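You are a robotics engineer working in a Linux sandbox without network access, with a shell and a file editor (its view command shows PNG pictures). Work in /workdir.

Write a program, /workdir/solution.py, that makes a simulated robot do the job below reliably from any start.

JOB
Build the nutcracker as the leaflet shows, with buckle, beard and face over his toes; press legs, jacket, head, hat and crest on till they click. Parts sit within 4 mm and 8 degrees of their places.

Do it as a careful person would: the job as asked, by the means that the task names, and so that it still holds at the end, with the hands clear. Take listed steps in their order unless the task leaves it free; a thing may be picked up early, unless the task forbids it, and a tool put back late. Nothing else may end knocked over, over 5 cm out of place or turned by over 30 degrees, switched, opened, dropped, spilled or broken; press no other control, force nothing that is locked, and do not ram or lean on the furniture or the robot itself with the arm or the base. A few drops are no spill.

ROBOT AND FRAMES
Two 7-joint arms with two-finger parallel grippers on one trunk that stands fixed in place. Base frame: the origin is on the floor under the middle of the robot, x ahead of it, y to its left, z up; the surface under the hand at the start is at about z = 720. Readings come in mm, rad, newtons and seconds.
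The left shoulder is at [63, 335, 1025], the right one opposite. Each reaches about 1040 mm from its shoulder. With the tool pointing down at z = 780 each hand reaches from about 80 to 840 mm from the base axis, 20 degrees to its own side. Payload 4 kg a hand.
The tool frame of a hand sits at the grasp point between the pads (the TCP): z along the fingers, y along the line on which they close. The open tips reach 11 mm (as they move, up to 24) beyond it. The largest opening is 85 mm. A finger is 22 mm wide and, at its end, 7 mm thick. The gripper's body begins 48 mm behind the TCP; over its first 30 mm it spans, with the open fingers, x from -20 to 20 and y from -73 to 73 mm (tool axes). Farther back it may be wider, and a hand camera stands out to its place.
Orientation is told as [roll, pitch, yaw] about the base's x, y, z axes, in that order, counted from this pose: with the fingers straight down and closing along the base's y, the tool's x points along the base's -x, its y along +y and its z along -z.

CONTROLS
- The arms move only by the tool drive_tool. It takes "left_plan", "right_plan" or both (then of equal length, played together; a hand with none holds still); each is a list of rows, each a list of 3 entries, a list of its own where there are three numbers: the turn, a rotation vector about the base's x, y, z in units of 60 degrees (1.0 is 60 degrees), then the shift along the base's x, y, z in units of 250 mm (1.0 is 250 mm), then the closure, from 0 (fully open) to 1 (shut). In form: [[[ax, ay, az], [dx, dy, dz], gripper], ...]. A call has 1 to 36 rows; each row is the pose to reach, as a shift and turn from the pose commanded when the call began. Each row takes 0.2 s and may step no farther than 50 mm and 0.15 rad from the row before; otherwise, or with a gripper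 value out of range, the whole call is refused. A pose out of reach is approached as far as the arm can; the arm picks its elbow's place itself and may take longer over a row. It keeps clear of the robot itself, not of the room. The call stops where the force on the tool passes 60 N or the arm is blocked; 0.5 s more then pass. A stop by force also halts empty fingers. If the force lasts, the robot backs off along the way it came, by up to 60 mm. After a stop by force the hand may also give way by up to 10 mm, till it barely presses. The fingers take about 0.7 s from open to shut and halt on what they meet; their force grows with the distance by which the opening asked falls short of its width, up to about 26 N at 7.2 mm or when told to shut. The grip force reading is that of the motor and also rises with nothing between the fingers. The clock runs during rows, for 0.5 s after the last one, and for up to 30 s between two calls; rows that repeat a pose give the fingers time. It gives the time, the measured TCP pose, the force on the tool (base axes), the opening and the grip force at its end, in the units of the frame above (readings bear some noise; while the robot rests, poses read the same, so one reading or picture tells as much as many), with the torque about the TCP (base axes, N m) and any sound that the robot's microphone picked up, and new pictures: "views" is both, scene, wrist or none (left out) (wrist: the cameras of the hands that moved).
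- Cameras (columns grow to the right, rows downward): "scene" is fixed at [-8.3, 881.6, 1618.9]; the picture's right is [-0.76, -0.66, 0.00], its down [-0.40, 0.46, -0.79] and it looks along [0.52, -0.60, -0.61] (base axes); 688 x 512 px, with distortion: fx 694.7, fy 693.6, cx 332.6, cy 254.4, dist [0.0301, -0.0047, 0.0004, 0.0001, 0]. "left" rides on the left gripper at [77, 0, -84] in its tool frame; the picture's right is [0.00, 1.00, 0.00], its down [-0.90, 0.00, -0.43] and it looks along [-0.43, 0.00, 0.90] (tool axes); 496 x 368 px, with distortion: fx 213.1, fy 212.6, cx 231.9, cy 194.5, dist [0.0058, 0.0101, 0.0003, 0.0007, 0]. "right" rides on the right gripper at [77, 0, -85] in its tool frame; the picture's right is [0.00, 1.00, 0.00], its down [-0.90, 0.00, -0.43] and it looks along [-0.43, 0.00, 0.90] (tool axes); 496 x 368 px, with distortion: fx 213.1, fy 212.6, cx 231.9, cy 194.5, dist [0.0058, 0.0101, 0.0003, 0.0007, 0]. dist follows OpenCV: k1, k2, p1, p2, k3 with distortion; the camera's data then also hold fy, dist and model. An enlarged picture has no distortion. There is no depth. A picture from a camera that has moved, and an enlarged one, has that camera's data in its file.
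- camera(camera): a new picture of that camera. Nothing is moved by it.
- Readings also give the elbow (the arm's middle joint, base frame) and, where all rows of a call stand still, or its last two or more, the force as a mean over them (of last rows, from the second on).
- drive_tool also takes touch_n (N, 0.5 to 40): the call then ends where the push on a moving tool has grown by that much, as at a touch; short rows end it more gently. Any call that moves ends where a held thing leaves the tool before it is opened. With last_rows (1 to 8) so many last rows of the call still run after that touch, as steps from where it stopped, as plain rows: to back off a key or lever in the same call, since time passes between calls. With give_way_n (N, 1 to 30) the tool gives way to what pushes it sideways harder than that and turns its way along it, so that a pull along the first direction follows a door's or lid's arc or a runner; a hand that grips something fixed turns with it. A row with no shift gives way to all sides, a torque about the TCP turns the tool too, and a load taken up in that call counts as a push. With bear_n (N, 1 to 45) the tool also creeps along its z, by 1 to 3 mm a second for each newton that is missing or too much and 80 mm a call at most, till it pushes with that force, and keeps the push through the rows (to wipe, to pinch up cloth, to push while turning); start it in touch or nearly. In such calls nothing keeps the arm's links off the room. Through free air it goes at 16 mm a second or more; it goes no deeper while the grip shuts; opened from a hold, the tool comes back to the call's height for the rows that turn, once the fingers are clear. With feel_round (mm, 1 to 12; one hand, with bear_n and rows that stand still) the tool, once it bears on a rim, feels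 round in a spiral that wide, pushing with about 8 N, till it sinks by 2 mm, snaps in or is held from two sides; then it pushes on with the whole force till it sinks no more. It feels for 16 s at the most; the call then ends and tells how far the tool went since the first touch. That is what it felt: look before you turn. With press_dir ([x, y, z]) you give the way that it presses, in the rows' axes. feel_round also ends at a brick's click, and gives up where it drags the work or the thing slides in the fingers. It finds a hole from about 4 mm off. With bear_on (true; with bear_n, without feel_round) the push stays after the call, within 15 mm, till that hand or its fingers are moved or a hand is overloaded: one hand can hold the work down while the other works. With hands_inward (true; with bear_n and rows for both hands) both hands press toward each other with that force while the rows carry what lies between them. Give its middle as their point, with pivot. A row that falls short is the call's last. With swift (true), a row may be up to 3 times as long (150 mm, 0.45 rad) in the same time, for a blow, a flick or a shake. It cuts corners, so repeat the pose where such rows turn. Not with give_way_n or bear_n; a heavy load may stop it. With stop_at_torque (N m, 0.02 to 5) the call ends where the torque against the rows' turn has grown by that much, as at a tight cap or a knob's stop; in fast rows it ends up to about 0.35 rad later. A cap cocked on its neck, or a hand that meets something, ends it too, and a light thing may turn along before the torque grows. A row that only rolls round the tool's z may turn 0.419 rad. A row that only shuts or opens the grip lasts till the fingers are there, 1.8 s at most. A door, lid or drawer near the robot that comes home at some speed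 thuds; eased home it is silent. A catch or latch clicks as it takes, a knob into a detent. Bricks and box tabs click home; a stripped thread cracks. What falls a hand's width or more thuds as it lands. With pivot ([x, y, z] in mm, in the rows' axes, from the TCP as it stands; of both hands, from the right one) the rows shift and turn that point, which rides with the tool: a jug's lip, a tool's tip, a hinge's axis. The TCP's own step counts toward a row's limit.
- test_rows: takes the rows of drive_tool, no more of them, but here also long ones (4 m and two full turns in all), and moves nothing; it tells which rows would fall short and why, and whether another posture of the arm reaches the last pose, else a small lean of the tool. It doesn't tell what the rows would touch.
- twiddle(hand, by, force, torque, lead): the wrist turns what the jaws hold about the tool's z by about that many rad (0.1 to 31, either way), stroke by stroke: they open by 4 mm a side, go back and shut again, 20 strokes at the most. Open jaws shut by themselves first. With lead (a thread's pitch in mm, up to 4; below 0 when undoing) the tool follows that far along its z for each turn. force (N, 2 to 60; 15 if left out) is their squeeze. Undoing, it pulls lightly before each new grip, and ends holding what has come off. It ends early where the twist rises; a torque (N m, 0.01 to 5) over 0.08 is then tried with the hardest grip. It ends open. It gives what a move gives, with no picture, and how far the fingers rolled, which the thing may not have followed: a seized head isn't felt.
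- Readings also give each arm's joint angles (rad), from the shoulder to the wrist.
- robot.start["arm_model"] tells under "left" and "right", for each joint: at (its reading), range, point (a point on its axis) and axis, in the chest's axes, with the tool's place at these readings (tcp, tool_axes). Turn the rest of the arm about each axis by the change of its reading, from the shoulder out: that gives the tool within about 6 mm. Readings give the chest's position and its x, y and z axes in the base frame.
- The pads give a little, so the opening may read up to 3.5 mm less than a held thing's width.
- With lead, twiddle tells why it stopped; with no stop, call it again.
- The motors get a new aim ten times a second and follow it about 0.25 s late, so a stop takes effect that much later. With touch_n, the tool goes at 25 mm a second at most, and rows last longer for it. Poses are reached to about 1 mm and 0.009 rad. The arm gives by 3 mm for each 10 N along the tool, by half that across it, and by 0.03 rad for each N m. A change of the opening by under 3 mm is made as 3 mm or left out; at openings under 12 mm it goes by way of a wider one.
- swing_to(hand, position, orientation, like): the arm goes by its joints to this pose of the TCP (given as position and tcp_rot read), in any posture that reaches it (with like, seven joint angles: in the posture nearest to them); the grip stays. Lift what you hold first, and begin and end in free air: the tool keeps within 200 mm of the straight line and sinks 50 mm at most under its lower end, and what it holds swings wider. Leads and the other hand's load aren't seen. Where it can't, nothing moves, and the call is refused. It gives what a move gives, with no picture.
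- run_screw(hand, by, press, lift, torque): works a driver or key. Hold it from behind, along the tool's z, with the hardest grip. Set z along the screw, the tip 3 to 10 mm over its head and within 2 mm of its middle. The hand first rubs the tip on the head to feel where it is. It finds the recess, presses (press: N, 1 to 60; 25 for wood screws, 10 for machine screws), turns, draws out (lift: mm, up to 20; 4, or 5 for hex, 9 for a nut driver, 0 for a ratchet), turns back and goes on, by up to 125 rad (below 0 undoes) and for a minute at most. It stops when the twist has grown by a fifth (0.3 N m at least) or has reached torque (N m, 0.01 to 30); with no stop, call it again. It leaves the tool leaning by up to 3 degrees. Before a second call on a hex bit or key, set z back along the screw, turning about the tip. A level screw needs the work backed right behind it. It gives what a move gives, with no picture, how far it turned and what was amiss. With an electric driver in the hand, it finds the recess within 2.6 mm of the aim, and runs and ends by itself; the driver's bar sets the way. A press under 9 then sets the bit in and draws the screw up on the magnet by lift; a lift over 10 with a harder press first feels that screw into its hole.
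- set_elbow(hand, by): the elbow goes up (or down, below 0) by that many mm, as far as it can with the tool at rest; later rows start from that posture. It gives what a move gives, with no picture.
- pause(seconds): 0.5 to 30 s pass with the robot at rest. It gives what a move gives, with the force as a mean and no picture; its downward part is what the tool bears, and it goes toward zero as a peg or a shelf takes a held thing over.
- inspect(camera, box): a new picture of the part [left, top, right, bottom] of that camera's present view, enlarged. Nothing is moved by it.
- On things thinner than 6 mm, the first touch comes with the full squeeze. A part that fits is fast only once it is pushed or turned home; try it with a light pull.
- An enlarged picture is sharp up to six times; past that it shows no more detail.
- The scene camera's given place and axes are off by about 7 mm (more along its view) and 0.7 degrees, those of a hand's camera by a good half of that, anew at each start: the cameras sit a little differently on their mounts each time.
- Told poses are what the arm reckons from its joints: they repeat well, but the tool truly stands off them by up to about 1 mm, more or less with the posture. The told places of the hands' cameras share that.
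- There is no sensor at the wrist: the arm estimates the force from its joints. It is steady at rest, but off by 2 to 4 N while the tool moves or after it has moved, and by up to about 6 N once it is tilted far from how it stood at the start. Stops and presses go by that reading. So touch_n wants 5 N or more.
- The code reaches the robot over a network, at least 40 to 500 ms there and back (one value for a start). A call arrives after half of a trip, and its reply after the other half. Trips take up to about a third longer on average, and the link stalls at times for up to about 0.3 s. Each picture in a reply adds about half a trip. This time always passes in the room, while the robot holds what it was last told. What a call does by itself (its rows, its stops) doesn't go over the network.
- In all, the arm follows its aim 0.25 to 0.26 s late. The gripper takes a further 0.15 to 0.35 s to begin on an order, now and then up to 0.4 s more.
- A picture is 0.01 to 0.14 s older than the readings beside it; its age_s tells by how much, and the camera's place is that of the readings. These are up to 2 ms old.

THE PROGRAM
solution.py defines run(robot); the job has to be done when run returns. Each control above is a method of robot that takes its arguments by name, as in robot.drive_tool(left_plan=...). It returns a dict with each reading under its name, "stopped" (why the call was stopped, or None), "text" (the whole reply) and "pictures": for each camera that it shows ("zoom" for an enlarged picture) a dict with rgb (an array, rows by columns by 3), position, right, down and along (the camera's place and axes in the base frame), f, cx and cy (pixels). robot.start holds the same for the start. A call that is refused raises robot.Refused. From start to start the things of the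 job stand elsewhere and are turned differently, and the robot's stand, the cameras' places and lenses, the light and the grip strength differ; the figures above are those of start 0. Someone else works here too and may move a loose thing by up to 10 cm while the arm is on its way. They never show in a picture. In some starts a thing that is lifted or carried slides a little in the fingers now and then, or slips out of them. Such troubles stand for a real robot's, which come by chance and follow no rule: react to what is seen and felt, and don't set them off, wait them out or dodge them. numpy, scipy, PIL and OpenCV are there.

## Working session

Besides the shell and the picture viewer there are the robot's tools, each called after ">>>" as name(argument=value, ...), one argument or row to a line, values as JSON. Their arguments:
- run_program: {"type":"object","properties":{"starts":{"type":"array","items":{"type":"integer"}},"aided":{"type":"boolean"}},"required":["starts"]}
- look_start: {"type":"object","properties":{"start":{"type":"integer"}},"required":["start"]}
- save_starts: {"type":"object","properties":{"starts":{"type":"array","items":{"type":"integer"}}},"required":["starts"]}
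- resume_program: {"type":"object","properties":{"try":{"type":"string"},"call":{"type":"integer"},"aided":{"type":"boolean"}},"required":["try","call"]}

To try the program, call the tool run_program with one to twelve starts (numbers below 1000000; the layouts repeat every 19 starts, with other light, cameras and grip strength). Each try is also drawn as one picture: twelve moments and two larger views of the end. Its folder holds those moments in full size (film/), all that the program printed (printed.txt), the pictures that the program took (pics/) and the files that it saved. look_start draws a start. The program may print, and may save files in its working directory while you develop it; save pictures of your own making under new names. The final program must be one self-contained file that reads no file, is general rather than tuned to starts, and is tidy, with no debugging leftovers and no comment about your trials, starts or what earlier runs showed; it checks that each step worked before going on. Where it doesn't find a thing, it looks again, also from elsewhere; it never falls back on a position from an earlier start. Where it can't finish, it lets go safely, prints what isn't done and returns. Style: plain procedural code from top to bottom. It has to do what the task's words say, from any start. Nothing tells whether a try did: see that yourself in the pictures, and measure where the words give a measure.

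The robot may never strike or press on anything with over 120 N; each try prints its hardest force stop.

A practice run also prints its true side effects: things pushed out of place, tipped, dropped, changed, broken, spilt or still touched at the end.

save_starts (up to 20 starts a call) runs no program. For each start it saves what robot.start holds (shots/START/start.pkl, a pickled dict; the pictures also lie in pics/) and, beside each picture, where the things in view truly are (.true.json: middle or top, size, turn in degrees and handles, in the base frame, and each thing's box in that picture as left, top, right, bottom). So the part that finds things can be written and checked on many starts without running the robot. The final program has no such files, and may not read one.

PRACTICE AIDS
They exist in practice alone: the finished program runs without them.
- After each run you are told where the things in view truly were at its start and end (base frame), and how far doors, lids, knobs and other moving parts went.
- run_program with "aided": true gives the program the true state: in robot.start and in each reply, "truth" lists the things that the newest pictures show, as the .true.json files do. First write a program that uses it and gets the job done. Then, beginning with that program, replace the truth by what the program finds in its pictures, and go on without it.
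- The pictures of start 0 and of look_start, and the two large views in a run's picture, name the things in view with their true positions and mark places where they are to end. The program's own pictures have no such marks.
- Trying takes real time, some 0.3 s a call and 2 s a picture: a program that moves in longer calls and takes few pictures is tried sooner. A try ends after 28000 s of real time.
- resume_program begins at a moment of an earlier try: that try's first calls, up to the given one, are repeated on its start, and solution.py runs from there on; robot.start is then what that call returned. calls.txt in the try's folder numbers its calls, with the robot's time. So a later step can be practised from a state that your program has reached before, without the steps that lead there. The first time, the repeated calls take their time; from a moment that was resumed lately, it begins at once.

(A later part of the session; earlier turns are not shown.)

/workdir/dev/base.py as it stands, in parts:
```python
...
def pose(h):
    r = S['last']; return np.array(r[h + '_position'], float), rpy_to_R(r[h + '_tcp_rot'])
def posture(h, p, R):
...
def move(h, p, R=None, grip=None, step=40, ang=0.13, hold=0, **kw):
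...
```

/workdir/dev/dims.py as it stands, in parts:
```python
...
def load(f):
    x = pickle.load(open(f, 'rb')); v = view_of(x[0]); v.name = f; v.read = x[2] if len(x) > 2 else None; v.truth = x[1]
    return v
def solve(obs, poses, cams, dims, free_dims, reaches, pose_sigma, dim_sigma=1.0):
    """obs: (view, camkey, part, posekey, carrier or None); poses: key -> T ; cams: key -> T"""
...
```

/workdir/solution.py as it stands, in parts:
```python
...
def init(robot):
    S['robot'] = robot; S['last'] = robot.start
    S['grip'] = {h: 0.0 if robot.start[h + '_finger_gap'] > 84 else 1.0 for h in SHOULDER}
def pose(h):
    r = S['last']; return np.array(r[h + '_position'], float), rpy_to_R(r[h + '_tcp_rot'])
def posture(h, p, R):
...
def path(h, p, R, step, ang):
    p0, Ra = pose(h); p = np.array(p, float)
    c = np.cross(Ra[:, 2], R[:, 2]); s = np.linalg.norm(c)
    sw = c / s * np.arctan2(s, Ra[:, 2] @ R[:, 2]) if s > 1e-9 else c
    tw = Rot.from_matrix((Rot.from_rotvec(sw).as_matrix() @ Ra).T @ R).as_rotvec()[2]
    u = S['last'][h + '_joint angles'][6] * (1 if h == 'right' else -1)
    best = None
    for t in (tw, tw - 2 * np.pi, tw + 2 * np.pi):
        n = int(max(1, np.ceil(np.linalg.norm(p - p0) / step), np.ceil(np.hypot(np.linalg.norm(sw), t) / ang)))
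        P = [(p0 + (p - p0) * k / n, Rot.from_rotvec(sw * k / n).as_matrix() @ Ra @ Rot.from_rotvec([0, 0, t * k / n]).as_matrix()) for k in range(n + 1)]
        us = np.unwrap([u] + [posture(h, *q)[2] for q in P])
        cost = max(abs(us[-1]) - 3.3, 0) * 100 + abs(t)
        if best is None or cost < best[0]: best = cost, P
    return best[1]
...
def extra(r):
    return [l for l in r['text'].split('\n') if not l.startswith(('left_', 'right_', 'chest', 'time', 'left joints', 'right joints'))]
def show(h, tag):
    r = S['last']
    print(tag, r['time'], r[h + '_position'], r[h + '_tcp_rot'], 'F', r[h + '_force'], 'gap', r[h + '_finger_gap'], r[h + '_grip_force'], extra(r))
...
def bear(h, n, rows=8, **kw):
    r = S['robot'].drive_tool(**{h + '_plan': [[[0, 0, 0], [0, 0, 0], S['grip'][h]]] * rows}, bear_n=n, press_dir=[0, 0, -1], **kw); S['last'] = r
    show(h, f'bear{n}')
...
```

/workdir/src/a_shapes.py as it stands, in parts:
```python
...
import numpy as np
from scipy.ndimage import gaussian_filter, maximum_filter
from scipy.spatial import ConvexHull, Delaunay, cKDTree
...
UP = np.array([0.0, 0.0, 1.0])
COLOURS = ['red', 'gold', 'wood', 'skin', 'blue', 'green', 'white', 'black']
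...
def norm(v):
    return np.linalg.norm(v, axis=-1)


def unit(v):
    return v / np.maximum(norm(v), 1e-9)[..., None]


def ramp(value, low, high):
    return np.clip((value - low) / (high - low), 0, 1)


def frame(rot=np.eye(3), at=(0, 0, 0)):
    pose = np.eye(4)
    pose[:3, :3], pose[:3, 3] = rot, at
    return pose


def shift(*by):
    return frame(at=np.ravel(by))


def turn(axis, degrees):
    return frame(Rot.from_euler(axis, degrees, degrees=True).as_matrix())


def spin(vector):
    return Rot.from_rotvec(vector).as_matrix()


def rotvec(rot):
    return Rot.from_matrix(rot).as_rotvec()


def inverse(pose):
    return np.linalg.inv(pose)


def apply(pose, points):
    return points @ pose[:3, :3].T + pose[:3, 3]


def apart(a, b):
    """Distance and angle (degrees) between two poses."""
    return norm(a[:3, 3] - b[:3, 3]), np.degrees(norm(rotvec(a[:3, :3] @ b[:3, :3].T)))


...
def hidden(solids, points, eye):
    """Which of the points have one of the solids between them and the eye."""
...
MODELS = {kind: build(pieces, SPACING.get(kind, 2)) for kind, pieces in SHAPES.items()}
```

```bash
cd /workdir; cat > src/b_vision.py <<'E'


def merged(members):
    """One model from several, given as (model, pose) pairs."""
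    whole = Bag(solids=[solid for model, pose in members for solid in moved_solids(model.solids, pose)])
    for key in ('edge', 'skin', 'corners'):
        setattr(whole, key, np.vstack([apply(pose, getattr(model, key)) for model, pose in members]))
    for key in ('along', 'left', 'right', 'normal'):
        setattr(whole, key, np.vstack([getattr(model, key) @ pose[:3, :3].T for model, pose in members]))
    for key in ('sharp', 'colour'):
        setattr(whole, key, np.concatenate([getattr(model, key) for model, _ in members]))
    whole.middle = (whole.corners.min(0) + whole.corners.max(0)) / 2
    return whole


def moved_solids(solids, pose):
    turned_normals = [planes[:, :3] @ pose[:3, :3].T for planes in solids]
    return [np.c_[normals, planes[:, 3] + normals @ pose[:3, 3]] for normals, planes in zip(turned_normals, solids)]


def lying(kind, roll):
    """The pose in which a part lies along x on the plane z = 0, rolled by so many degrees."""
    model = MODELS[kind]
    poses = [turn('y', 90 + pitch) @ turn('z', roll) for pitch in np.arange(-12, 30, 0.5)]
    centre = model.skin.mean(0)
    pose = min(poses, key=lambda p: -apply(p, model.corners - centre)[:, 2].min())
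    middle = apply(pose, model.middle * UP)
    return shift(-middle[0], -middle[1], -apply(pose, model.corners)[:, 2].min()) @ pose


# ---------------------------------------------------------------- fitting shapes to pictures

def likeness(rgb):
    """How well each pixel agrees with each of the COLOURS, from 0 to 1."""
    hue, sat, val = cv2.split(cv2.cvtColor(np.float32(rgb / 255), cv2.COLOR_RGB2HSV))
    hue = (hue + 60) % 360 - 60

    def band(a, b, c, d):
        return ramp(hue, a, b) * ramp(hue, d, c)

    return np.float32(np.dstack([
        band(-35, -15, 10, 20) * ramp(sat, 0.15, 0.35),
        band(22, 32, 56, 72) * ramp(sat, 0.15, 0.42) * ramp(val, 0.08, 0.2),
        band(12, 25, 55, 80) * ramp(sat, 0.06, 0.16) * ramp(val, 0.15, 0.35),
        band(2, 12, 32, 46) * ramp(sat, 0.1, 0.22) * ramp(sat, 0.72, 0.55) * ramp(val, 0.15, 0.35),
        band(190, 210, 240, 265) * ramp(sat, 0.13, 0.3),
        band(75, 115, 175, 200) * ramp(sat, 0.04, 0.12),
        ramp(sat, 0.32, 0.15) * ramp(val, 0.22, 0.45),
        ramp(sat * val, 0.17, 0.07) * (1 - 0.5 * ramp(val, 0.35, 0.7))]))


def view_of(picture, eye_error, gain):
    axes = Rot.from_matrix(np.c_[picture['right'], picture['down'], picture['along']]).as_matrix()
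    told = frame(axes, picture['position'])
    rgb = cv2.GaussianBlur(np.float32(picture['rgb']), (0, 0), 0.8)
    return Bag(told=told, pose=told @ eye_error, f=picture['f'], centre=np.array([picture['cx'], picture['cy']]),
               size=np.array(rgb.shape[1::-1]), rgb=rgb, tone=12 * np.sqrt(rgb + 6), like=likeness(rgb / gain), blockers=[])


def project(view, points):
    """Pixels of the points, and the points in the camera's frame."""
    local = (points - view.pose[:3, 3]) @ view.pose[:3, :3]
    return view.centre + view.f * local[..., :2] / np.maximum(local[..., 2:], 1), local


def in_picture(view, points):
    pixels, local = project(view, points)
    return (pixels > 3).all(-1) & (pixels < view.size - 4).all(-1) & (local[..., 2] > 20)


def sample(image, pixels):
    where = np.float32(pixels).reshape(len(pixels), -1, 2)
    values = cv2.remap(image, where, None, cv2.INTER_LINEAR, borderMode=cv2.BORDER_REPLICATE)
    return values.reshape(pixels.shape[:-1] + image.shape[2:])


def visible(model, pose, view, most, whole=False):
    """The edge points and skin points that the camera sees; with whole, also those outside its picture or covered."""
    eye = apply(inverse(pose), view.pose[:3, 3])
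    rays = unit(eye - model.edge)
    left, right = np.sum(rays * model.left, 1), np.sum(rays * model.right, 1)
    edges = np.flatnonzero((left * right < 0) | (model.sharp & (left > 0) & (right > 0)))
    edges = edges[::1 + len(model.edge) // (4 * most)]
    skin = np.arange(0, len(model.skin), 1 + len(model.skin) // (2 * most))
    facing = np.sum(unit(eye - model.skin[skin]) * model.normal[skin], 1)
    skin, facing = skin[facing > 0.2], facing[facing > 0.2]
    points = np.vstack([model.edge[edges], model.skin[skin]])
    world = apply(pose, points)
    seen = np.ones(len(points), bool) if whole else in_picture(view, world)
    seen[seen] = ~hidden(model.solids, points[seen], eye)
    if not whole:
        seen[seen] = ~hidden(view.blockers, world[seen], view.pose[:3, 3])
    on_edge, on_skin = seen[:len(edges)], seen[len(edges):]
    edges, skin = edges[on_edge], skin[on_skin]
    share = np.bincount(model.colour, minlength=len(COLOURS))[model.colour[skin]] / len(model.colour)
    return Bag(edge=model.edge[edges], along=model.along[edges], length=norm(np.cross(rays[edges], model.along[edges])),
               skin=model.skin[skin], colour=model.colour[skin], area=facing[on_skin] * np.minimum(share ** -0.5, 4))


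def edge_normals(view, seen, pose):
    pixels, local = project(view, apply(pose, seen.edge))
    tangent = unit(project(view, apply(pose, seen.edge + 0.1 * seen.along))[0] - pixels)
    return pixels, local, tangent, np.c_[-tangent[:, 1], tangent[:, 0]]


def match_edges(view, seen, pose, reach):
    """For each edge point: how many pixels off the nearest clear edge lies, how clear it is, and how the point
    moves across it per mm along the base's axes."""
    pixels, local, tangent, normal = edge_normals(view, seen, pose)
    steps = np.arange(-np.ceil(reach) - 2, np.ceil(reach) + 2.1)
    strips = (pixels[:, None, None] + normal[:, None, None] * steps[:, None, None]
              + tangent[:, None, None] * np.array([[-2], [0], [2]]))
    profile = sample(view.tone, strips).mean(2)
    slope = norm(profile[:, 2:] - profile[:, :-2]) / 2
    before, peak, after = slope[:, :-2], slope[:, 1:-1], slope[:, 2:]
    worth = ((peak >= before) & (peak > after)) * peak / (peak + 4) * np.exp(-(steps[2:-2] / reach) ** 2)
    best = np.arange(len(worth)), worth.argmax(1)
    before, peak, after = before[best], peak[best], after[best]
    offset = steps[2:-2][best[1]] + np.clip(0.5 * (after - before) / np.maximum(2 * peak - before - after, 1e-6), -1, 1)
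    rate = view.f / local[:, 2:] * np.c_[normal, -np.sum(normal * local[:, :2], 1) / local[:, 2]]
    return offset, ramp(peak, 1, 4.5) * (worth[best] > 0), rate @ view.pose[:3, :3].T


def pixel_size(view, point):
    return project(view, point)[1][2] / view.f


def refine(model, start, view, axes, slack, reach):
    """Pulls the model's edges onto the picture's. Slack tells how far it may shift along and turn about the axes."""
    pose, hub = start, model.middle * UP
    mm = pixel_size(view, apply(pose, hub))
    to_axes = np.kron(np.eye(2), axes.T)
    stiffness = to_axes.T @ np.diag(1 / np.r_[slack[:3], np.radians(slack[3:])] ** 2) @ to_axes
    for count, span in enumerate(np.geomspace(max(reach / mm, 2), max(0.7 / mm, 1.8), 8)):
        if count % 3 == 0:
            seen = visible(model, pose, view, 700)
        if len(seen.edge) < 12:
            break
        offset, clear, rate = match_edges(view, seen, pose, span)
        centre = apply(pose, hub)
        jacobian = np.c_[rate, np.cross(apply(pose, seen.edge) - centre, rate)]
        weight = clear * seen.length / (1 + (offset / (0.4 * span)) ** 2)
        weight *= 60 / len(weight) / max(0.25 / mm, 0.4) ** 2
        drift = np.r_[apply(start, hub) - centre, rotvec(start[:3, :3] @ pose[:3, :3].T)]
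        step = np.linalg.solve(jacobian.T @ (jacobian * weight[:, None]) + stiffness,
                               jacobian.T @ (weight * offset) + stiffness @ drift)
        pose = frame(spin(step[3:]), centre + step[:3]) @ shift(-centre) @ pose
    return pose


def evidence(model, pose, view):
    """Sums of (edges met, edges in sight, colours met, colours in sight)."""
    seen = visible(model, pose, view, 1500)
    if min(len(seen.edge), len(seen.skin)) < 12:
        return np.array([0, 1, 0, 1.0])
    near = max(0.6 / pixel_size(view, apply(pose, model.middle)), 1.2)
    offset, clear, _ = match_edges(view, seen, pose, near)
    like = sample(view.like[..., :4], project(view, apply(pose, seen.skin))[0])
    like = np.c_[like, sample(view.like[..., 4:], project(view, apply(pose, seen.skin))[0])]
    return np.array([seen.length @ (clear * ramp(np.abs(offset), 1.6 * near, 0.6 * near)), seen.length.sum(),
                     seen.area @ like[np.arange(len(like)), seen.colour], seen.area.sum()])


def ranking(sums):
    """Scores rows of evidence against each other, so that explaining more of the picture counts."""
    return ((sums[..., 0] - 0.3 * sums[..., 1]) / sums[..., 1].max()
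            + (sums[..., 2] - 0.35 * sums[..., 3]) / sums[..., 3].max())


def coarse_maps(view, shrink):
    """Small pictures: edge strength in 8 directions, then likeness to each colour, inside a neutral border."""
    size = tuple(np.maximum(view.size * shrink, 8).astype(int).tolist())
    small = cv2.resize(view.tone, size, interpolation=cv2.INTER_AREA)
    gx, gy = cv2.Sobel(small, -1, 1, 0) / 8, cv2.Sobel(small, -1, 0, 1) / 8
    xx, xy, yy = (gx * gx).sum(2), (gx * gy).sum(2), (gy * gy).sum(2)
    strength, angle = ramp(np.sqrt(xx + yy), 1.5, 12) ** 0.7, np.arctan2(2 * xy, xx - yy)
    maps = [cv2.dilate(np.float32(strength * np.cos(angle - k * np.pi / 4).clip(0) ** 2), np.ones((2, 2))) for k in range(8)]
    maps = [cv2.GaussianBlur(m, (0, 0), 0.7) for m in maps]
    maps += [cv2.resize(like, size, interpolation=cv2.INTER_AREA) for like in cv2.split(view.like)]
    return np.pad(np.array(maps), ((0, 0), (1, 1), (1, 1)), constant_values=0.3), np.array(size)


def best_shifts(model, view, guesses, offsets, step):
    """Slides each guess over the offsets; gives the best pose for each, the most promising first."""
    maps, size = coarse_maps(view, min(1, pixel_size(view, apply(guesses[0], model.middle)) / (0.6 * step)))
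    slides = np.float32(offsets @ view.pose[:3, :3])
    poses, sums = [], []
    for guess in guesses:
        seen = visible(model, guess, view, 220, whole=True)
        normal = edge_normals(view, seen, guess)[3]
        layer = np.r_[np.round(np.arctan2(normal[:, 1], normal[:, 0]) * 8 / np.pi).astype(int) % 8, 8 + seen.colour]
        local = np.float32(project(view, apply(guess, np.vstack([seen.edge, seen.skin])))[1])
        scale = np.float32(view.f) / np.maximum(local[:, 2, None] + slides[:, 2], 1)
        u, v = [np.clip(((local[:, k, None] + slides[:, k]) * scale + np.float32(view.centre[k] + 0.5))
                        * np.float32(size[k] / view.size[k]) + 1, 0, size[k] + 1).astype(int) for k in (0, 1)]
        values = maps[layer[:, None], v, u]
        edges, colours = seen.length @ values[:len(normal)], seen.area @ values[len(normal):]
        best = np.argmax(edges / (seen.length.sum() + 1) + colours / (seen.area.sum() + 1))
        poses.append(shift(offsets[best]) @ guess)
        sums.append([edges[best], seen.length.sum(), colours[best], seen.area.sum()])
    return [poses[i] for i in np.argsort(-ranking(np.array(sums) + 1e-6))]


def locate(model, view, guesses, span, step, slack, axes=None, tries=3):
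    """The pose near one of the guesses that best explains the picture, with its quality (0 to 1).

    Span tells how far to search along each of the axes. With no axes the thing rests on a level top: then x runs
    along a lying thing, which is free to roll about it.
    """
    counts = [np.arange(-(reach // step), reach // step + 1) * step for reach in span]
    offsets = np.stack(np.meshgrid(*counts), -1).reshape(-1, 3) @ (np.eye(3) if axes is None else axes).T
    starts = []
    for pose in best_shifts(model, view, guesses, offsets, step):
        if len(starts) < tries and all(apart(pose, other)[1] > 3 * tries for other in starts):
            starts.append(pose)
    fits = []
    for pose in starts:
        own_axes, own_slack = axes, np.array(slack, float)
        if axes is None:
            own_axes = turn('z', np.degrees(np.arctan2(pose[1, 2], pose[0, 2])))[:3, :3]
            own_slack[3] = 20 if pose[2, 2] < 0.7 else slack[3]
        fits.append(refine(model, pose, view, own_axes, own_slack, 1.5 * step))
    sums = np.array([evidence(model, pose, view) for pose in fits])
    best = ranking(sums).argmax()
    edges, colours = sums[best, 0] / sums[best, 1], sums[best, 2] / sums[best, 3]
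    return Bag(pose=fits[best], quality=edges ** 0.6 * colours ** 0.4)
E
cat > src/c_arm.py <<'E'


# ---------------------------------------------------------------- what the program knows

JOB = Bag()
HANDS = {}
DOWN = frame(np.diag([-1.0, 1.0, -1.0]))
UPPER_ARM, FOREARM, WRIST_TO_TCP = 420.8, 314.4, 309.5


class GiveUp(Exception):
    pass


def begin(robot):
    vars(JOB).update(robot=robot, reply=robot.start, table=720.0, poses={}, placed={}, shunned=[], grips={}, top=None)
    for name, side in (('left', 1), ('right', -1)):
        picture = robot.start['pictures'][name]
        hand = HANDS[name] = Bag(name=name, side=side, shoulder=np.array([61, 333 * side, 1025.0]), opening=85.0,
                                 eye_error=np.eye(4), gain=np.array([1.04, 1, 0.95]), load=None, hold=None, parked=False)
        hand.lens = view_of(picture, hand.eye_error, hand.gain)
        hand.mount = inverse(tool(hand)) @ hand.lens.told


def kind_of(name):
    return name.split()[0]


def model_of(name):
    return MODELS[kind_of(name)]


def reading(hand, what):
    return np.array(JOB.reply[f'{hand.name}_{what}'], float)


def tool(hand):
    return frame(Rot.from_euler('xyz', reading(hand, 'tcp_rot')).as_matrix(), reading(hand, 'position')) @ DOWN


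def set_pose(name, pose):
    """Notes where a thing is; the figure goes with its plinth."""
    JOB.poses[name] = pose
    if name == 'plinth':
        JOB.poses.update({part: pose @ place for part, place in JOB.placed.items()})


# ---------------------------------------------------------------- reach and clearance

def tip(gap):
    """How far the finger tips stand beyond the TCP at this opening."""
    return np.sqrt(57.15 ** 2 - (gap / 2 - 5) ** 2) - 32.1


def hand_boxes(gap):
    """The hand as boxes (x from, to, y from, to, z from, to) in the tool frame, each mirrored in y."""
    g, t = gap / 2, tip(gap)
    wide = max(g + 33, 67)
    return np.array([[-11, 11, g, g + 7.5, t - 38, t], [-8, 8, g, g + 14, t - 40, t - 6],
                     [-19, 19, 0.6 * g, g + 33, -60, t - 39], [-19, 19, -wide, wide, -100, -48],
                     [-53, 38, -38, 38, -230, -87], [38, 101, -22, 22, -130, -86],
                     [0, 84, -46, 46, -176, -145], [-48, 48, -48, 48, -355, -230]])


def load_boxes(name):
    return np.array([np.c_[rings.min((0, 1)), rings.max((0, 1))].ravel()
                     for colour, rings in SHAPES[kind_of(name)] if colour != 'hole'])


def box_distance(poses, boxes, points, mirror=True):
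    """For each pose, the least distance from its boxes to the points (below 0 where they overlap)."""
    middles, halves = np.float32(boxes[:, ::2] + boxes[:, 1::2]) / 2, np.float32(boxes[:, 1::2] - boxes[:, ::2]) / 2
    low, high = (middles - halves).min(0) - 40, (middles + halves).max(0) + 40
    out = np.full(len(poses), 40.0)
    for i, pose in enumerate(np.float32(poses)):
        local = pose[:3, :3].T @ points.T - (pose[:3, 3] @ pose[:3, :3])[:, None]
        if mirror:
            local[1] = np.abs(local[1])
        local = local[:, ((local > low[:, None]) & (local < high[:, None])).all(0)]
        if local.size:
            out[i] = min(40, (np.abs(local - middles[:, :, None]) - halves[:, :, None]).max(1).min())
    return out


def above_table(poses, boxes):
    """How far the lowest corner of the boxes stands above the table."""
    up = poses[..., 2, :3].copy()
    up[..., 1] = -np.abs(up[..., 1])
    lowest = np.minimum(up[..., None, :] * boxes[..., ::2], up[..., None, :] * boxes[..., 1::2]).sum(-1).min(-1)
    return poses[..., 2, 3] + lowest - JOB.table


def obstacles(without=None):
    """Points on everything that stands on the table."""
    clouds = [np.array([[0, 0, 0]])]
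    for name, pose in JOB.poses.items():
        if name != without:
            model = model_of(name)
            every = max(1, round((4.5 / SPACING.get(kind_of(name), 2)) ** 2))
            clouds.append(apply(pose, np.vstack([model.skin[::every], model.edge[model.sharp][::3]])))
    points = np.vstack(clouds)
    points = np.float32(points[np.abs(points[:, 2] - JOB.table) > 0.5])
    return Bag(points=points, tree=cKDTree(points))


def posture(hand, poses):
    """The arm with its elbow up: wrist and elbow, stretch, wrist bend, the forearm's roll and the whole roll."""
    fingers = poses[..., :3, 2]
    wrist = poses[..., :3, 3] - WRIST_TO_TCP * fingers
    stretch, out = norm(wrist - hand.shoulder), unit(wrist - hand.shoulder)
    along = np.clip((UPPER_ARM ** 2 - FOREARM ** 2 + stretch ** 2) / (2 * stretch), 0, UPPER_ARM - 0.5)[..., None]
    hinge = unit(np.cross(UP, out))
    lift = np.sqrt(UPPER_ARM ** 2 - along ** 2) * np.cross(out, hinge)
    forearm = unit(wrist - hand.shoulder - along * out - lift)
    across = np.cross(hinge, forearm)
    cosine = np.sum(forearm * fingers, -1)
    closing = poses[..., :3, 1]
    closing = closing - (np.sum(closing * forearm, -1) / (1.0001 + cosine))[..., None] * (forearm + fingers)
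    return Bag(wrist=wrist, hub=hand.shoulder + along * out, lift=lift, hinge=hinge, stretch=stretch,
               bend=np.arccos(cosine.clip(-1, 1)),
               roll=np.arctan2(np.sum(fingers * hinge, -1), np.sum(fingers * across, -1)),
               twist=np.arctan2(np.sum(closing * across, -1), -np.sum(closing * hinge, -1)))


def in_reach(arm):
    return (arm.stretch > 290) & (arm.stretch < 728) & (arm.bend < 1.95)


def wrap(angle):
    return (angle + np.pi) % (2 * np.pi) - np.pi


def effort(hand, poses):
    """How awkward the poses are for the arm; endless where it can't reach them, or a little above them."""
    arm = posture(hand, poses)
    raised = norm(arm.wrist + 25 * UP - hand.shoulder)
    cost = (1.2 * ramp(raised, 660, 730) ** 2 + ramp(arm.bend, 1.6, 1.95) + 0.3 * ramp(arm.bend, 0.4, 0.1)
            + 0.5 * ramp(np.abs(wrap(arm.twist - arm.roll)), 2.2, np.pi) + 0.5 * ramp(np.abs(arm.roll), 1.2, 2.2)
            + 0.4 * np.arccos(-poses[..., 2, 2].clip(-1, 1)) ** 2 + ramp(arm.stretch, 380, 290))
    for shunned_hand, pose in JOB.shunned:
        if shunned_hand is hand:
            alike = np.sum(poses[..., :3, :3] * pose[:3, :3], (-1, -2)) > 2.8
            cost = cost + 3 * (alike & (norm(poses[..., :3, 3] - pose[:3, 3]) < 45))
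    crossed = hand.side * arm.wrist[..., 1] < -180
    return np.where(in_reach(arm) & (raised < 729) & (poses[..., 2, 2] < 0.2) & ~crossed, cost, np.inf)


def clearance(hand, poses, gap, cloud, loaded=False):
    """The least room around the hand, its forearm and, if loaded, what it holds."""
    boxes = hand_boxes(gap)
    room = np.minimum(box_distance(poses, boxes, cloud.points), above_table(poses, boxes))
    if loaded:
        room = np.minimum(room, box_distance(poses @ hand.hold, load_boxes(hand.load), cloud.points, mirror=False))
        corners = apply(hand.hold, model_of(hand.load).corners)
        room = np.minimum(room, (poses[:, 2, :3] @ corners.T).min(1) + poses[:, 2, 3] - JOB.table)
    arm = posture(hand, poses)
    sideways = norm(arm.lift)[:, None] * arm.hinge
    elbows = np.array([arm.hub + arm.lift * np.cos(a) + sideways * np.sin(a) for a in (-0.9, 0, 0.9)])
    spots = np.array([arm.wrist + (elbows - arm.wrist) * share for share in (0.2, 0.45, 0.7, 1)])
    return np.minimum(room, cloud.tree.query(spots, distance_upper_bound=100)[0].min((0, 1)) - 55)


# ---------------------------------------------------------------- moving

def between(start, end, turns=0, step=20, angle=0.12):
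    """Poses from after start up to end: a straight shift, the shortest swing and a roll with extra whole turns."""
    axis = np.cross(start[:3, 2], end[:3, 2])
    swing = unit(axis) * np.arctan2(norm(axis), start[:3, 2] @ end[:3, 2])
    roll = rotvec((spin(swing) @ start[:3, :3]).T @ end[:3, :3])[2] + 2 * np.pi * turns
    way = end[:3, 3] - start[:3, 3]
    count = int(np.ceil(max(norm(way) / step, np.hypot(norm(swing), roll) / angle, 1)))
    shares = np.arange(1, count + 1)[:, None] / count
    poses = np.tile(np.eye(4), (count, 1, 1))
    poses[:, :3, :3] = spin(shares * swing) @ start[:3, :3] @ spin(shares * roll * UP)
    poses[:, :3, 3] = start[:3, 3] + shares * way
    return poses


def rows_of(hand, start, poses):
    closure = float(np.clip(1 - hand.opening / 85, 0, 1))
    return {f'{hand.name}_plan': [[(rotvec(pose[:3, :3] @ start[:3, :3].T) / np.radians(60)).tolist(),
                                   ((pose[:3, 3] - start[:3, 3]) / 250).tolist(), closure] for pose in poses]}


def drive(hand, poses, **options):
    """Plays the poses as rows. Tells whether all were reached with no stop."""
    start, hand.parked = tool(hand), False
    for first in range(0, len(poses), 36):
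        part = poses[first:first + 36]
        JOB.reply = JOB.robot.drive_tool(**rows_of(hand, start, part), **options)
        if JOB.reply['stopped'] or 'as far as the arm can' in JOB.reply['text']:
            return False
        start = part[-1]
    return True


def slide(hand, pose, step=20, **options):
    """A short straight move."""
    return drive(hand, [*between(tool(hand), pose, step=step, angle=0.08), pose], **options)


def settle(hand, pose, point=np.zeros(3)):
    """Nudges the hand until this point of the tool frame stands where the pose has it."""
    for _ in range(4):
        now = tool(hand)
        miss = apply(pose, point) - apply(now, point)
        if norm(miss * [1, 1, 0.5]) < 0.5 and apart(now, pose)[1] < 0.8:
            return
        slide(hand, pose if apart(now, pose)[1] >= 0.8 else shift(miss) @ now)


def fingers(hand, opening):
    hand.opening = opening
    drive(hand, [tool(hand)])
    return float(reading(hand, 'finger_gap'))


def reachable(hand, poses):
    """Asks the robot whether the arm can follow these poses from where it stands."""
    picked = np.unique(np.linspace(0, len(poses) - 1, min(len(poses), 36)).round().astype(int))
    try:
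        return 'every row is in reach' in JOB.robot.test_rows(**rows_of(hand, tool(hand), np.array(poses)[picked]))['text']
    except JOB.robot.Refused:
        return False


def ways_out(hand, pose, room, margin):
    """Poses in the open that can be reached from this one by a straight move, with no less room on the way."""
    least = min(room(pose[None])[0] - 1, margin)
    found = [pose] if least >= margin else []
    home = unit((hand.shoulder - pose[:3, 3]) * [1, 1, 0])
    for direction in (UP, unit(UP + 0.5 * home), -pose[:3, 2], unit(UP + 1.5 * home), unit(0.2 * UP + home)):
        poses = np.array([shift(direction * far) @ pose for far in np.arange(15, 330, 15)])
        rooms = room(poses)
        good = np.cumprod((rooms >= least) & in_reach(posture(hand, poses))) > 0
        found += list(poses[good & (rooms >= margin)][::3])
    return found


def routes(hand, goal, without):
    """Yields clear routes to the goal, the shortest first, as lists of (pose, extra turns on the way to it)."""
    start, cloud = tool(hand), obstacles(without or hand.load)
    gap = max(hand.opening, reading(hand, 'finger_gap'))
    joints = reading(hand, 'joint angles')
    rolled = -hand.side * (joints[6] - joints[4])

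    def room(poses):
        return clearance(hand, poses, gap, cloud, hand.load is not None)

    def length(stops):
        places = np.array([pose[:3, 3] for pose in (start, *stops, goal)])
        off_table = 2 * ramp(places[1:-1, 0], 570, 400).max() * 170 if hand.load else 0
        return norm(np.diff(places, axis=0)).sum() + off_table

    twists = [np.unwrap(np.r_[rolled, posture(hand, between(start, goal, turns)).twist])[-1] for turns in (0, -1, 1)]
    roll = np.clip(posture(hand, goal).roll, -1.6, 1.6)
    windings = sorted((abs(twist - roll) - 0.5 * (turns == 0), turns) for twist, turns in zip(twists, (0, -1, 1)))
    for margin in (22, 10):
        pairs = sorted(((a, b) for a in ways_out(hand, start, room, margin) for b in ways_out(hand, goal, room, margin)),
                       key=length)
        for _, turns in windings[:2]:
            given = 0
            for first, last in pairs[:20] + pairs[20::max(1, len(pairs) // 100)]:
                poses = between(first, last, turns)
                if (in_reach(posture(hand, poses)).all() and room(poses[2::5]).min(initial=40) >= margin
                        and room(poses).min() >= margin):
                    yield [(first, 0), (last, turns), (goal, 0)]
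                    given += 1
                    if given == 2:
                        break


def travel(hand, goal, then=(), without=None):
    """Goes to the goal by a clear route, provided that the arm can go on from there through the poses in then."""
    for other in HANDS.values():
        if other is not hand and not other.parked and not is_park(hand, goal):
            park(other)
    for route in routes(hand, goal, without):
        starts = [tool(hand)] + [pose for pose, _ in route]
        dense = [pose for start, (end, turns) in zip(starts, route) for pose in between(start, end, turns, 40, 0.2)]
        if reachable(hand, dense + list(then)):
            speeds = [(30, 0.12), (45, 0.14) if hand.load else (75, 0.3), (30, 0.12)]
            poses = [pose for start, (end, turns), speed in zip(starts, route, speeds) if max(apart(start, end)) > 0.01
                     for pose in [*between(start, end, turns, *speed), end]]
            return drive(hand, poses + [goal], swift=hand.load is None)
    return False


def park_pose(hand):
    return shift(440, 470 * hand.side, 1060) @ turn('y', -25) @ turn('z', 180) @ DOWN


def is_park(hand, pose):
    return np.allclose(pose, park_pose(hand))


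def park(hand):
    """Takes the hand out of the other's way, and unwinds its wrist if that has flipped over."""
    pose = park_pose(hand)
    if not travel(hand, pose) or abs(reading(hand, 'joint angles')[4]) > 1.6:
        if reading(hand, 'position')[0] > 500:
            travel(hand, shift(pose[:3, 3]) @ frame(tool(hand)[:3, :3]))
        angles = Rot.from_matrix((pose @ DOWN)[:3, :3]).as_euler('xyz')
        JOB.reply = JOB.robot.swing_to(hand=hand.name, position=pose[:3, 3].tolist(), orientation=angles.tolist(),
                                       like=[-0.4, 0.1, 0, 1.9, 0, 0.7, 0])
    hand.parked = True
E
cat > /tmp/t1.py <<'E'
import pickle,glob
for f in 'a_shapes','b_vision','c_arm': exec(open(f'/workdir/src/{f}.py').read())
st=pickle.load(open('/workdir/shots/0/start.pkl','rb'))
begin(Bag(start=st)); np.set_printoptions(precision=2,suppress=True)
seen=set()
for f in sorted(glob.glob('/workdir/runs/00[5689]*/*.pkl'))[::4]:
    x=pickle.load(open(f,'rb'))
    if len(x)<3: continue
    JOB.reply=x[2]
    for h in HANDS.values():
        q=reading(h,'joint angles'); a=posture(h,tool(h))
        print(h.name[0],q[4:], 'roll %.2f twist %.2f  j7-model %.2f'%(a.roll,a.twist,wrap(a.twist-a.roll)), 'rolled %.2f'%(-h.side*(q[6]-q[4])), '%.2f'%(-h.side*(q[6]+q[4])))
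E
python3 /tmp/t1.py | head -50
```

```text
l [-0.32  1.77 -1.64] roll 0.00 twist -1.65  j7-model -1.65 rolled 1.32 1.96
r [-0.38  1.41 -2.88] roll 0.00 twist -2.96  j7-model -2.97 rolled -2.49 -3.26
l [-0.55  1.53 -2.79] roll 0.00 twist -2.99  j7-model -3.00 rolled 2.25 3.34
r [-0.37  1.41 -2.89] roll 0.01 twist -2.97  j7-model -2.98 rolled -2.52 -3.26
l [-0.12  1.34 -2.48] roll -0.00 twist -2.63  j7-model -2.63 rolled 2.36 2.60
r [-0.29  1.8   2.11] roll -0.00 twist -2.10  j7-model -2.10 rolled 2.40 1.81
l [-0.12  1.33 -2.48] roll -0.01 twist -2.62  j7-model -2.62 rolled 2.36 2.60
r [-0.22  1.27 -0.48] roll -0.00 twist 0.62  j7-model 0.62 rolled -0.26 -0.71
l [-0.13  1.34 -2.47] roll -0.00 twist -2.62  j7-model -2.62 rolled 2.35 2.60
r [-0.11  1.06 -0.15] roll 0.00 twist 0.25  j7-model 0.25 rolled -0.03 -0.26
l [-0.31  1.2  -2.58] roll 0.00 twist -2.80  j7-model -2.81 rolled 2.27 2.89
r [-0.04  1.32  3.01] roll -0.00 twist -2.96  j7-model -2.95 rolled 3.06 2.97
l [-0.12  1.33 -2.48] roll 0.00 twist -2.62  j7-model -2.62 rolled 2.37 2.60
r [0.2  1.31 1.36] roll -0.01 twist -1.46  j7-model -1.46 rolled 1.15 1.56
l [-0.78  1.96 -3.06] roll 0.01 twist -3.11  j7-model -3.12 rolled 2.28 3.84
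r [0.13 1.18 2.85] roll 0.00 twist -2.97  j7-model -2.97 rolled 2.72 2.97
l [-0.03  1.1  -0.65] roll 0.01 twist -0.68  j7-model -0.68 rolled 0.62 0.68
r [0.13 1.18 2.85] roll 0.00 twist -2.97  j7-model -2.97 rolled 2.72 2.97
l [-0.77  1.3  -2.66] roll -0.00 twist -3.12  j7-model -3.12 rolled 1.89 3.43
r [0.13 1.18 2.85] roll 0.00 twist -2.97  j7-model -2.97 rolled 2.72 2.97
l [-0.77  1.3  -2.66] roll -0.00 twist -3.12  j7-model -3.12 rolled 1.89 3.43
r [0.13 1.18 2.85] roll 0.00 twist -2.97  j7-model -2.97 rolled 2.72 2.97
l [-0.77  1.3  -2.66] roll -0.00 twist -3.12  j7-model -3.12 rolled 1.89 3.43
r [0.13 1.18 2.85] roll 0.00 twist -2.97  j7-model -2.97 rolled 2.72 2.97
l [-0.77  1.3  -2.66] roll -0.00 twist -3.12  j7-model -3.12 rolled 1.89 3.43
r [0.13 1.18 2.85] roll 0.00 twist -2.97  j7-model -2.97 rolled 2.72 2.97
l [-0.67  1.69 -1.95] roll -0.00 twist -2.02  j7-model -2.02 rolled 1.27 2.62
r [0.38 1.03 2.4 ] roll 0.00 twist -2.67  j7-model -2.67 rolled 2.02 2.78
l [0.21 1.45 0.89] roll -0.00 twist 1.03  j7-model 1.03 rolled -0.68 -1.10
r [-1.23  1.28 -0.98] roll 1.18 twist 2.19  j7-model 1.01 rolled 0.26 -2.21
l [-0.65  1.43 -2.15] roll -0.00 twist -2.80  j7-model -2.80 rolled 1.50 2.80
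r [0.44 1.74 2.49] roll 0.01 twist -2.50  j7-model -2.50 rolled 2.05 2.93
l [0.68 1.23 1.74] roll -0.11 twist 1.83  j7-model 1.94 rolled -1.06 -2.41
r [-0.59  1.38 -2.54] roll -0.00 twist -3.06  j7-model -3.06 rolled -1.95 -3.14
l [-0.65  0.91 -1.33] roll -0.00 twist -1.97  j7-model -1.96 rolled 0.68 1.98
r [-1.29  1.12 -0.61] roll 1.33 twist 1.93  j7-model 0.59 rolled 0.67 -1.90
l [0.45 0.81 2.34] roll 0.00 twist 2.74  j7-model 2.74 rolled -1.89 -2.78
r [-1.29  1.12 -0.62] roll 1.34 twist 1.93  j7-model 0.60 rolled 0.67 -1.91
l [0.69 1.28 1.71] roll -0.10 twist 1.83  j7-model 1.93 rolled -1.03 -2.40
r [-0.59  1.38 -2.54] roll -0.00 twist -3.06  j7-model -3.06 rolled -1.95 -3.14
```

```bash
cd /workdir; python3 - <<'E'
import re
p='src/c_arm.py'; s=open(p).read()
s=s.replace("rolled = -hand.side * (joints[6] - joints[4])","rolled = hand.side * (joints[6] + joints[4])")
s=s.replace(", load=None, hold=None, parked=False)",", load=None, hold=None)")
s=s.replace("    start, hand.parked = tool(hand), False\n","    start = tool(hand)\n")
s=s.replace("raised = norm(arm.wrist + 25 * UP - hand.shoulder)","raised = norm(arm.wrist + 30 * UP - hand.shoulder)")
a=s.index("def hand_boxes"); b=s.index("def load_boxes")
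s=s[:a]+'''def hand_boxes(gap):
    """The hand as boxes (x from, to, y from, to, z from, to) in the tool frame, each mirrored in y."""
    g, t = gap / 2, tip(gap)
    wide = max(g + 36, 70)
    return np.array([[-11, 11, g, g + 7.5, t - 38, t], [-8, 8, g, g + 14, t - 40, t - 6],
                     [-20, 20, 0.6 * g, g + 35, -60, t - 39], [-21, 21, -wide, wide, -100, -47],
                     [-58, 43, -43, 43, -230, -82], [38, 106, -26, 26, -130, -81],
                     [0, 90, -50, 50, -180, -140], [-54, 54, -54, 54, -360, -230]])


'''+s[b:]
a=s.index("def travel")
s=s[:a]+'''def travel(hand, goal, then=(), without=None):
    """Goes to the goal by a clear route, provided that the arm can go on from there through the poses in then."""
    other = HANDS['left' if hand.name == 'right' else 'right']
    mine, theirs = [other.side * np.r_[pose[1, 3], posture(hand, pose).wrist[1]] for pose in (goal, tool(other))]
    if theirs.min() - mine.max() < 400 and apart(tool(other), park_pose(other))[0] > 30:
        park(other)
    for route in routes(hand, goal, without):
        starts = [tool(hand)] + [pose for pose, _ in route]
        dense = [pose for start, (end, turns) in zip(starts, route) for pose in between(start, end, turns, 40, 0.2)]
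        if reachable(hand, dense + list(then)):
            speeds = [(30, 0.12), (45, 0.14) if hand.load else (75, 0.3), (30, 0.12)]
            poses = [pose for start, (end, turns), speed in zip(starts, route, speeds) if max(apart(start, end)) > 0.01
                     for pose in [*between(start, end, turns, *speed), end]]
            return drive(hand, poses + [goal], swift=hand.load is None)
    return False


def park_pose(hand):
    return shift(420, 560 * hand.side, 1050) @ turn('y', -20) @ turn('z', 180) @ DOWN


def park(hand):
    """Takes the hand out of the other's way, and unwinds its wrist if that has flipped over."""
    pose = park_pose(hand)
    if travel(hand, pose) and abs(reading(hand, 'joint angles')[4]) < 1.6:
        return
    if apart(tool(hand), pose)[0] > 100 and not travel(hand, frame(tool(hand)[:3, :3], pose[:3, 3])):
        raise GiveUp(f'the {hand.name} arm finds no way back')
    angles = Rot.from_matrix((pose @ DOWN)[:3, :3]).as_euler('xyz')
    JOB.reply = JOB.robot.swing_to(hand=hand.name, position=pose[:3, 3].tolist(), orientation=angles.tolist(),
                                   like=[-0.5, 0.1, 0, 1.9, 0, 0.8, 0])


def within_reach(hand, pose):
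    """The pose, drawn toward the shoulder as far as the arm needs."""
    arm = posture(hand, pose)
    return shift(unit((hand.shoulder - arm.wrist) * [1, 1, 0]) * max(0, arm.stretch - 720) * 1.15) @ pose
'''
open(p,'w').write(s)
E
cat > src/d_look.py <<'E'


# ---------------------------------------------------------------- looking for things

SURE, LIKELY = 0.62, 0.5
ALIKE = {'leg': 1, 'hat': 1, 'crest': 1, 'staff': 1, 'skirt': 90}       # degrees after which a part looks the same
ROLL_STEP = {'leg': 360, 'hat': 360, 'crest': 360, 'staff': 360, 'skirt': 30, 'jacket': 22.5, 'head': 30, 'arm': 45}
TELLTALE = {'leaflet': ('white', 50), 'board': ('wood', 45), 'plinth': ('green', 30), 'leg': ('gold', 6),
            'skirt': ('red', 15), 'belt': ('gold', 4), 'jacket': ('red', 20), 'arm': ('red', 9), 'head': ('skin', 13),
            'hat': ('blue', 15), 'crest': ('gold', 6), 'staff': ('gold', 7)}       # a colour and its patch's size
ON_BOARD = {'leg 1': shift(60, -85, 21), 'leg 2': shift(60, -25, 21), 'belt': shift(-45, 5, 21),
            'staff': shift(-40, -55, 5), 'arm 1': shift(33.3, 75, 110) @ turn('y', 3),
            'arm 2': shift(-33.3, 75, 110) @ turn('z', 180) @ turn('y', 3)}
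LOOSE = ['hat', 'jacket', 'skirt', 'head', 'crest']


def blockers(hand, pose, point, radius, without):
    """The solids of the hand, its load and the other things that could stand between its camera and the point."""
    gap = reading(hand, 'finger_gap')
    normals = np.repeat(np.eye(3), 2, 0) * np.tile([-1, 1], 3)[:, None]
    solids = [np.c_[normals, box * np.tile([-1, 1], 3)] for box in hand_boxes(gap)[:4]]
    solids = moved_solids(solids, pose) + moved_solids(solids[:3], pose @ np.diag([1, -1, 1, 1]))
    eye = apply(pose, hand.mount[:3, 3])
    line = np.linspace(eye, point, 30)
    for name, where in JOB.poses.items():
        model, where = model_of(name), pose @ hand.hold if name == hand.load else where
        if name not in without and norm(line - apply(where, model.middle)).min() < model.radius + radius:
            solids += moved_solids(model.solids, where)
    return solids


def snap(hand, points=None, margin=0, without=()):
    """A picture from the hand's camera, enlarged to the points and so many mm round them."""
    lens = hand.lens
    lens.pose = tool(hand) @ hand.mount @ hand.eye_error
    middle = half = lens.size / 2
    if points is not None:
        pixels, local = project(lens, points)
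        extent = np.ptp(pixels, axis=0) + 2 * margin * lens.f / max(local[:, 2].min(), 50)
        half = half * np.clip(max(extent / lens.size), 1 / 6, 1)
        middle = np.clip((pixels.min(0) + pixels.max(0)) / 2, half, lens.size - half)
    for _ in range(3):
        before = tool(hand)
        JOB.reply = JOB.robot.inspect(camera=hand.name, box=np.r_[middle - half, middle + half].round().astype(int).tolist())
        if apart(before, tool(hand))[0] < 0.3:
            break
    view = view_of(JOB.reply['pictures']['zoom'], hand.eye_error, hand.gain)
    if points is not None:
        view.blockers = blockers(hand, tool(hand), points.mean(0), norm(np.ptp(points, axis=0)) / 2, without)
    return view


def ray(view, pixels):
    return np.concatenate([(pixels - view.centre) / view.f, np.ones_like(pixels[..., :1])], -1) @ view.pose[:3, :3].T


def at_height(view, pixels, height):
    rays = ray(view, pixels)
    return view.pose[:3, 3] + rays * (height - view.pose[2, 3]) / np.minimum(rays[..., 2:], -1e-3)


def support(name, point):
    """The height of what a loose thing would rest on at this point."""
    for base, half, height in (('board', (85, 115), 21), ('plinth', (65, 47), 24)):
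        if kind_of(name) in TELLTALE.keys() - {'leaflet', 'board', 'plinth'} and base in JOB.poses:
            if (np.abs(apply(inverse(JOB.poses[base]), point)[:2]) < half).all():
                return JOB.table + height
    return JOB.table


def resting_poses(name):
    """Every way in which the thing can rest on the plane z = 0 about the origin."""
    kind = kind_of(name)
    step = 5 if kind in ('leaflet', 'board', 'plinth', 'staff') else 10
    standing = [] if kind in ('arm', 'staff') else [0] if ALIKE.get(kind) == 1 else range(0, ALIKE.get(kind, 360), step)
    rolls = np.arange(0, 360 if kind != 'skirt' else 90, ROLL_STEP[kind]) if kind in ROLL_STEP else []
    return [turn('z', yaw) for yaw in standing] + [turn('z', yaw) @ pose for pose in [lying(kind, roll) for roll in rolls]
                                                   for yaw in range(0, 360, step if len(rolls) < 4 else 15)]


def nearest_alike(name, pose, old):
    """Of the poses in which the part looks the same, the one turned least from the old one."""
    step = ALIKE.get(kind_of(name), 360)
    offset = old[:3, :3].T @ pose[:3, :3]
    angle = np.degrees(np.arctan2(offset[0, 1] - offset[1, 0], offset[0, 0] + offset[1, 1]))
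    return pose @ turn('z', step * round(angle / step))


def about(point, rotation):
    return shift(point) @ rotation @ shift(-point)


def rest_slack(name):
    lean = {'arm': 2.5, 'staff': 1.5, 'leg': 0.6}.get(kind_of(name), 0.3)
    return 5, 5, 1.0 if lean > 1 else 0.5, lean, lean, 8


def patches(name, view):
    """Pixels at which the thing's telltale colour shows on the table, with their strength, the strongest first."""
    colour, size = TELLTALE[kind_of(name)]
    pixels = np.float32(np.dstack(np.meshgrid(*map(np.arange, view.size))))
    ground = at_height(view, pixels, JOB.table + 20)
    weight = np.float32((np.abs(ground[..., :2] - [735, 50]) < [255, 750]).all(-1))
    for other, pose in sorted(JOB.poses.items(), key=lambda item: item[0] != 'board'):
        if other not in (name, 'plinth') and all(other != hand.load for hand in HANDS.values()):
            outline, local = project(view, apply(pose, model_of(other).corners))
            if local[:, 2].min() > 20:
                hull = cv2.convexHull(np.int32(outline.round()))
                fade = (0.4 if colour in ('gold', 'skin') else 1) if other == 'board' else 0
                cv2.fillConvexPoly(weight, hull, fade)
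                cv2.polylines(weight, [hull], True, fade, 5)
    spread = size / pixel_size(view, at_height(view, view.centre, JOB.table))
    strength = cv2.GaussianBlur(view.like[..., COLOURS.index(colour)] * weight, (0, 0), spread)
    peaks = np.argwhere((strength == maximum_filter(strength, int(4 * spread) + 3)) & (strength > 0.06))
    return sorted(((strength[v, u], np.array([u, v], float)) for v, u in peaks), key=lambda peak: -peak[0])


def find(name, overviews):
    """Looks closely at the patches of the thing's colour in these (hand, picture) pairs. Tells whether it is there."""
    model, (colour, size) = model_of(name), TELLTALE[kind_of(name)]
    telltale = model.skin[model.colour == COLOURS.index(colour)].mean(0)
    rests = resting_poses(name)
    leads = sorted(((strength, pixel, hand, view) for hand, view in overviews for strength, pixel in patches(name, view)[:5]),
                   key=lambda lead: -lead[0])
    best = Bag(quality=0)
    for strength, pixel, hand, wide in leads[:6]:
        if best.quality > SURE and strength < 0.6 * leads[0][0] or best.quality > SURE + 0.1:
            break
        floor = support(name, at_height(wide, pixel, JOB.table + 30))
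        marks = [apply(pose, telltale) for pose in rests]
        guesses = [shift(at_height(wide, pixel, floor + mark[2]) - mark) @ pose for pose, mark in zip(rests, marks)]
        span, step = 10 + size * (2.2 if name == 'leaflet' else 0.8), 1.2 + size / 8
        spread = np.vstack([apply(pose, model.corners[::3]) for pose in guesses[::5]])
        view = snap(hand, spread, span / 2, without=[name, *JOB.placed] if name == 'plinth' else [name])
        fit = locate(model if name != 'plinth' else figure(), view, guesses, (span, span, 0), step,
                     (10, 10, 2, 0.5, 0.5, 8), tries=6)
        best = max(best, fit, key=lambda option: option.quality)
    if best.quality > LIKELY:
        set_pose(name, best.pose)
    return best.quality > LIKELY


def figure():
    """The plinth with all that has been put on it."""
    return merged([(MODELS['plinth'], np.eye(4))] + [(model_of(name), place) for name, place in JOB.placed.items()])


def overview(hand, y, x=545, tilt=35):
    """A wide picture of the table from above its near edge, or None where the hand can't get there."""
    pose = shift(x, y, 1045) @ turn('y', -tilt) @ turn('z', 180) @ DOWN
    if hand.load is None:
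        hand.opening = 85
    if clearance(hand, pose[None], 85, obstacles(hand.load), hand.load is not None)[0] > 15 and travel(hand, pose):
        return snap(hand)


def search_for(name):
    """Looks for the thing all over the table, from one place after another."""
    last = JOB.poses.get(name, np.eye(4))[1, 3]
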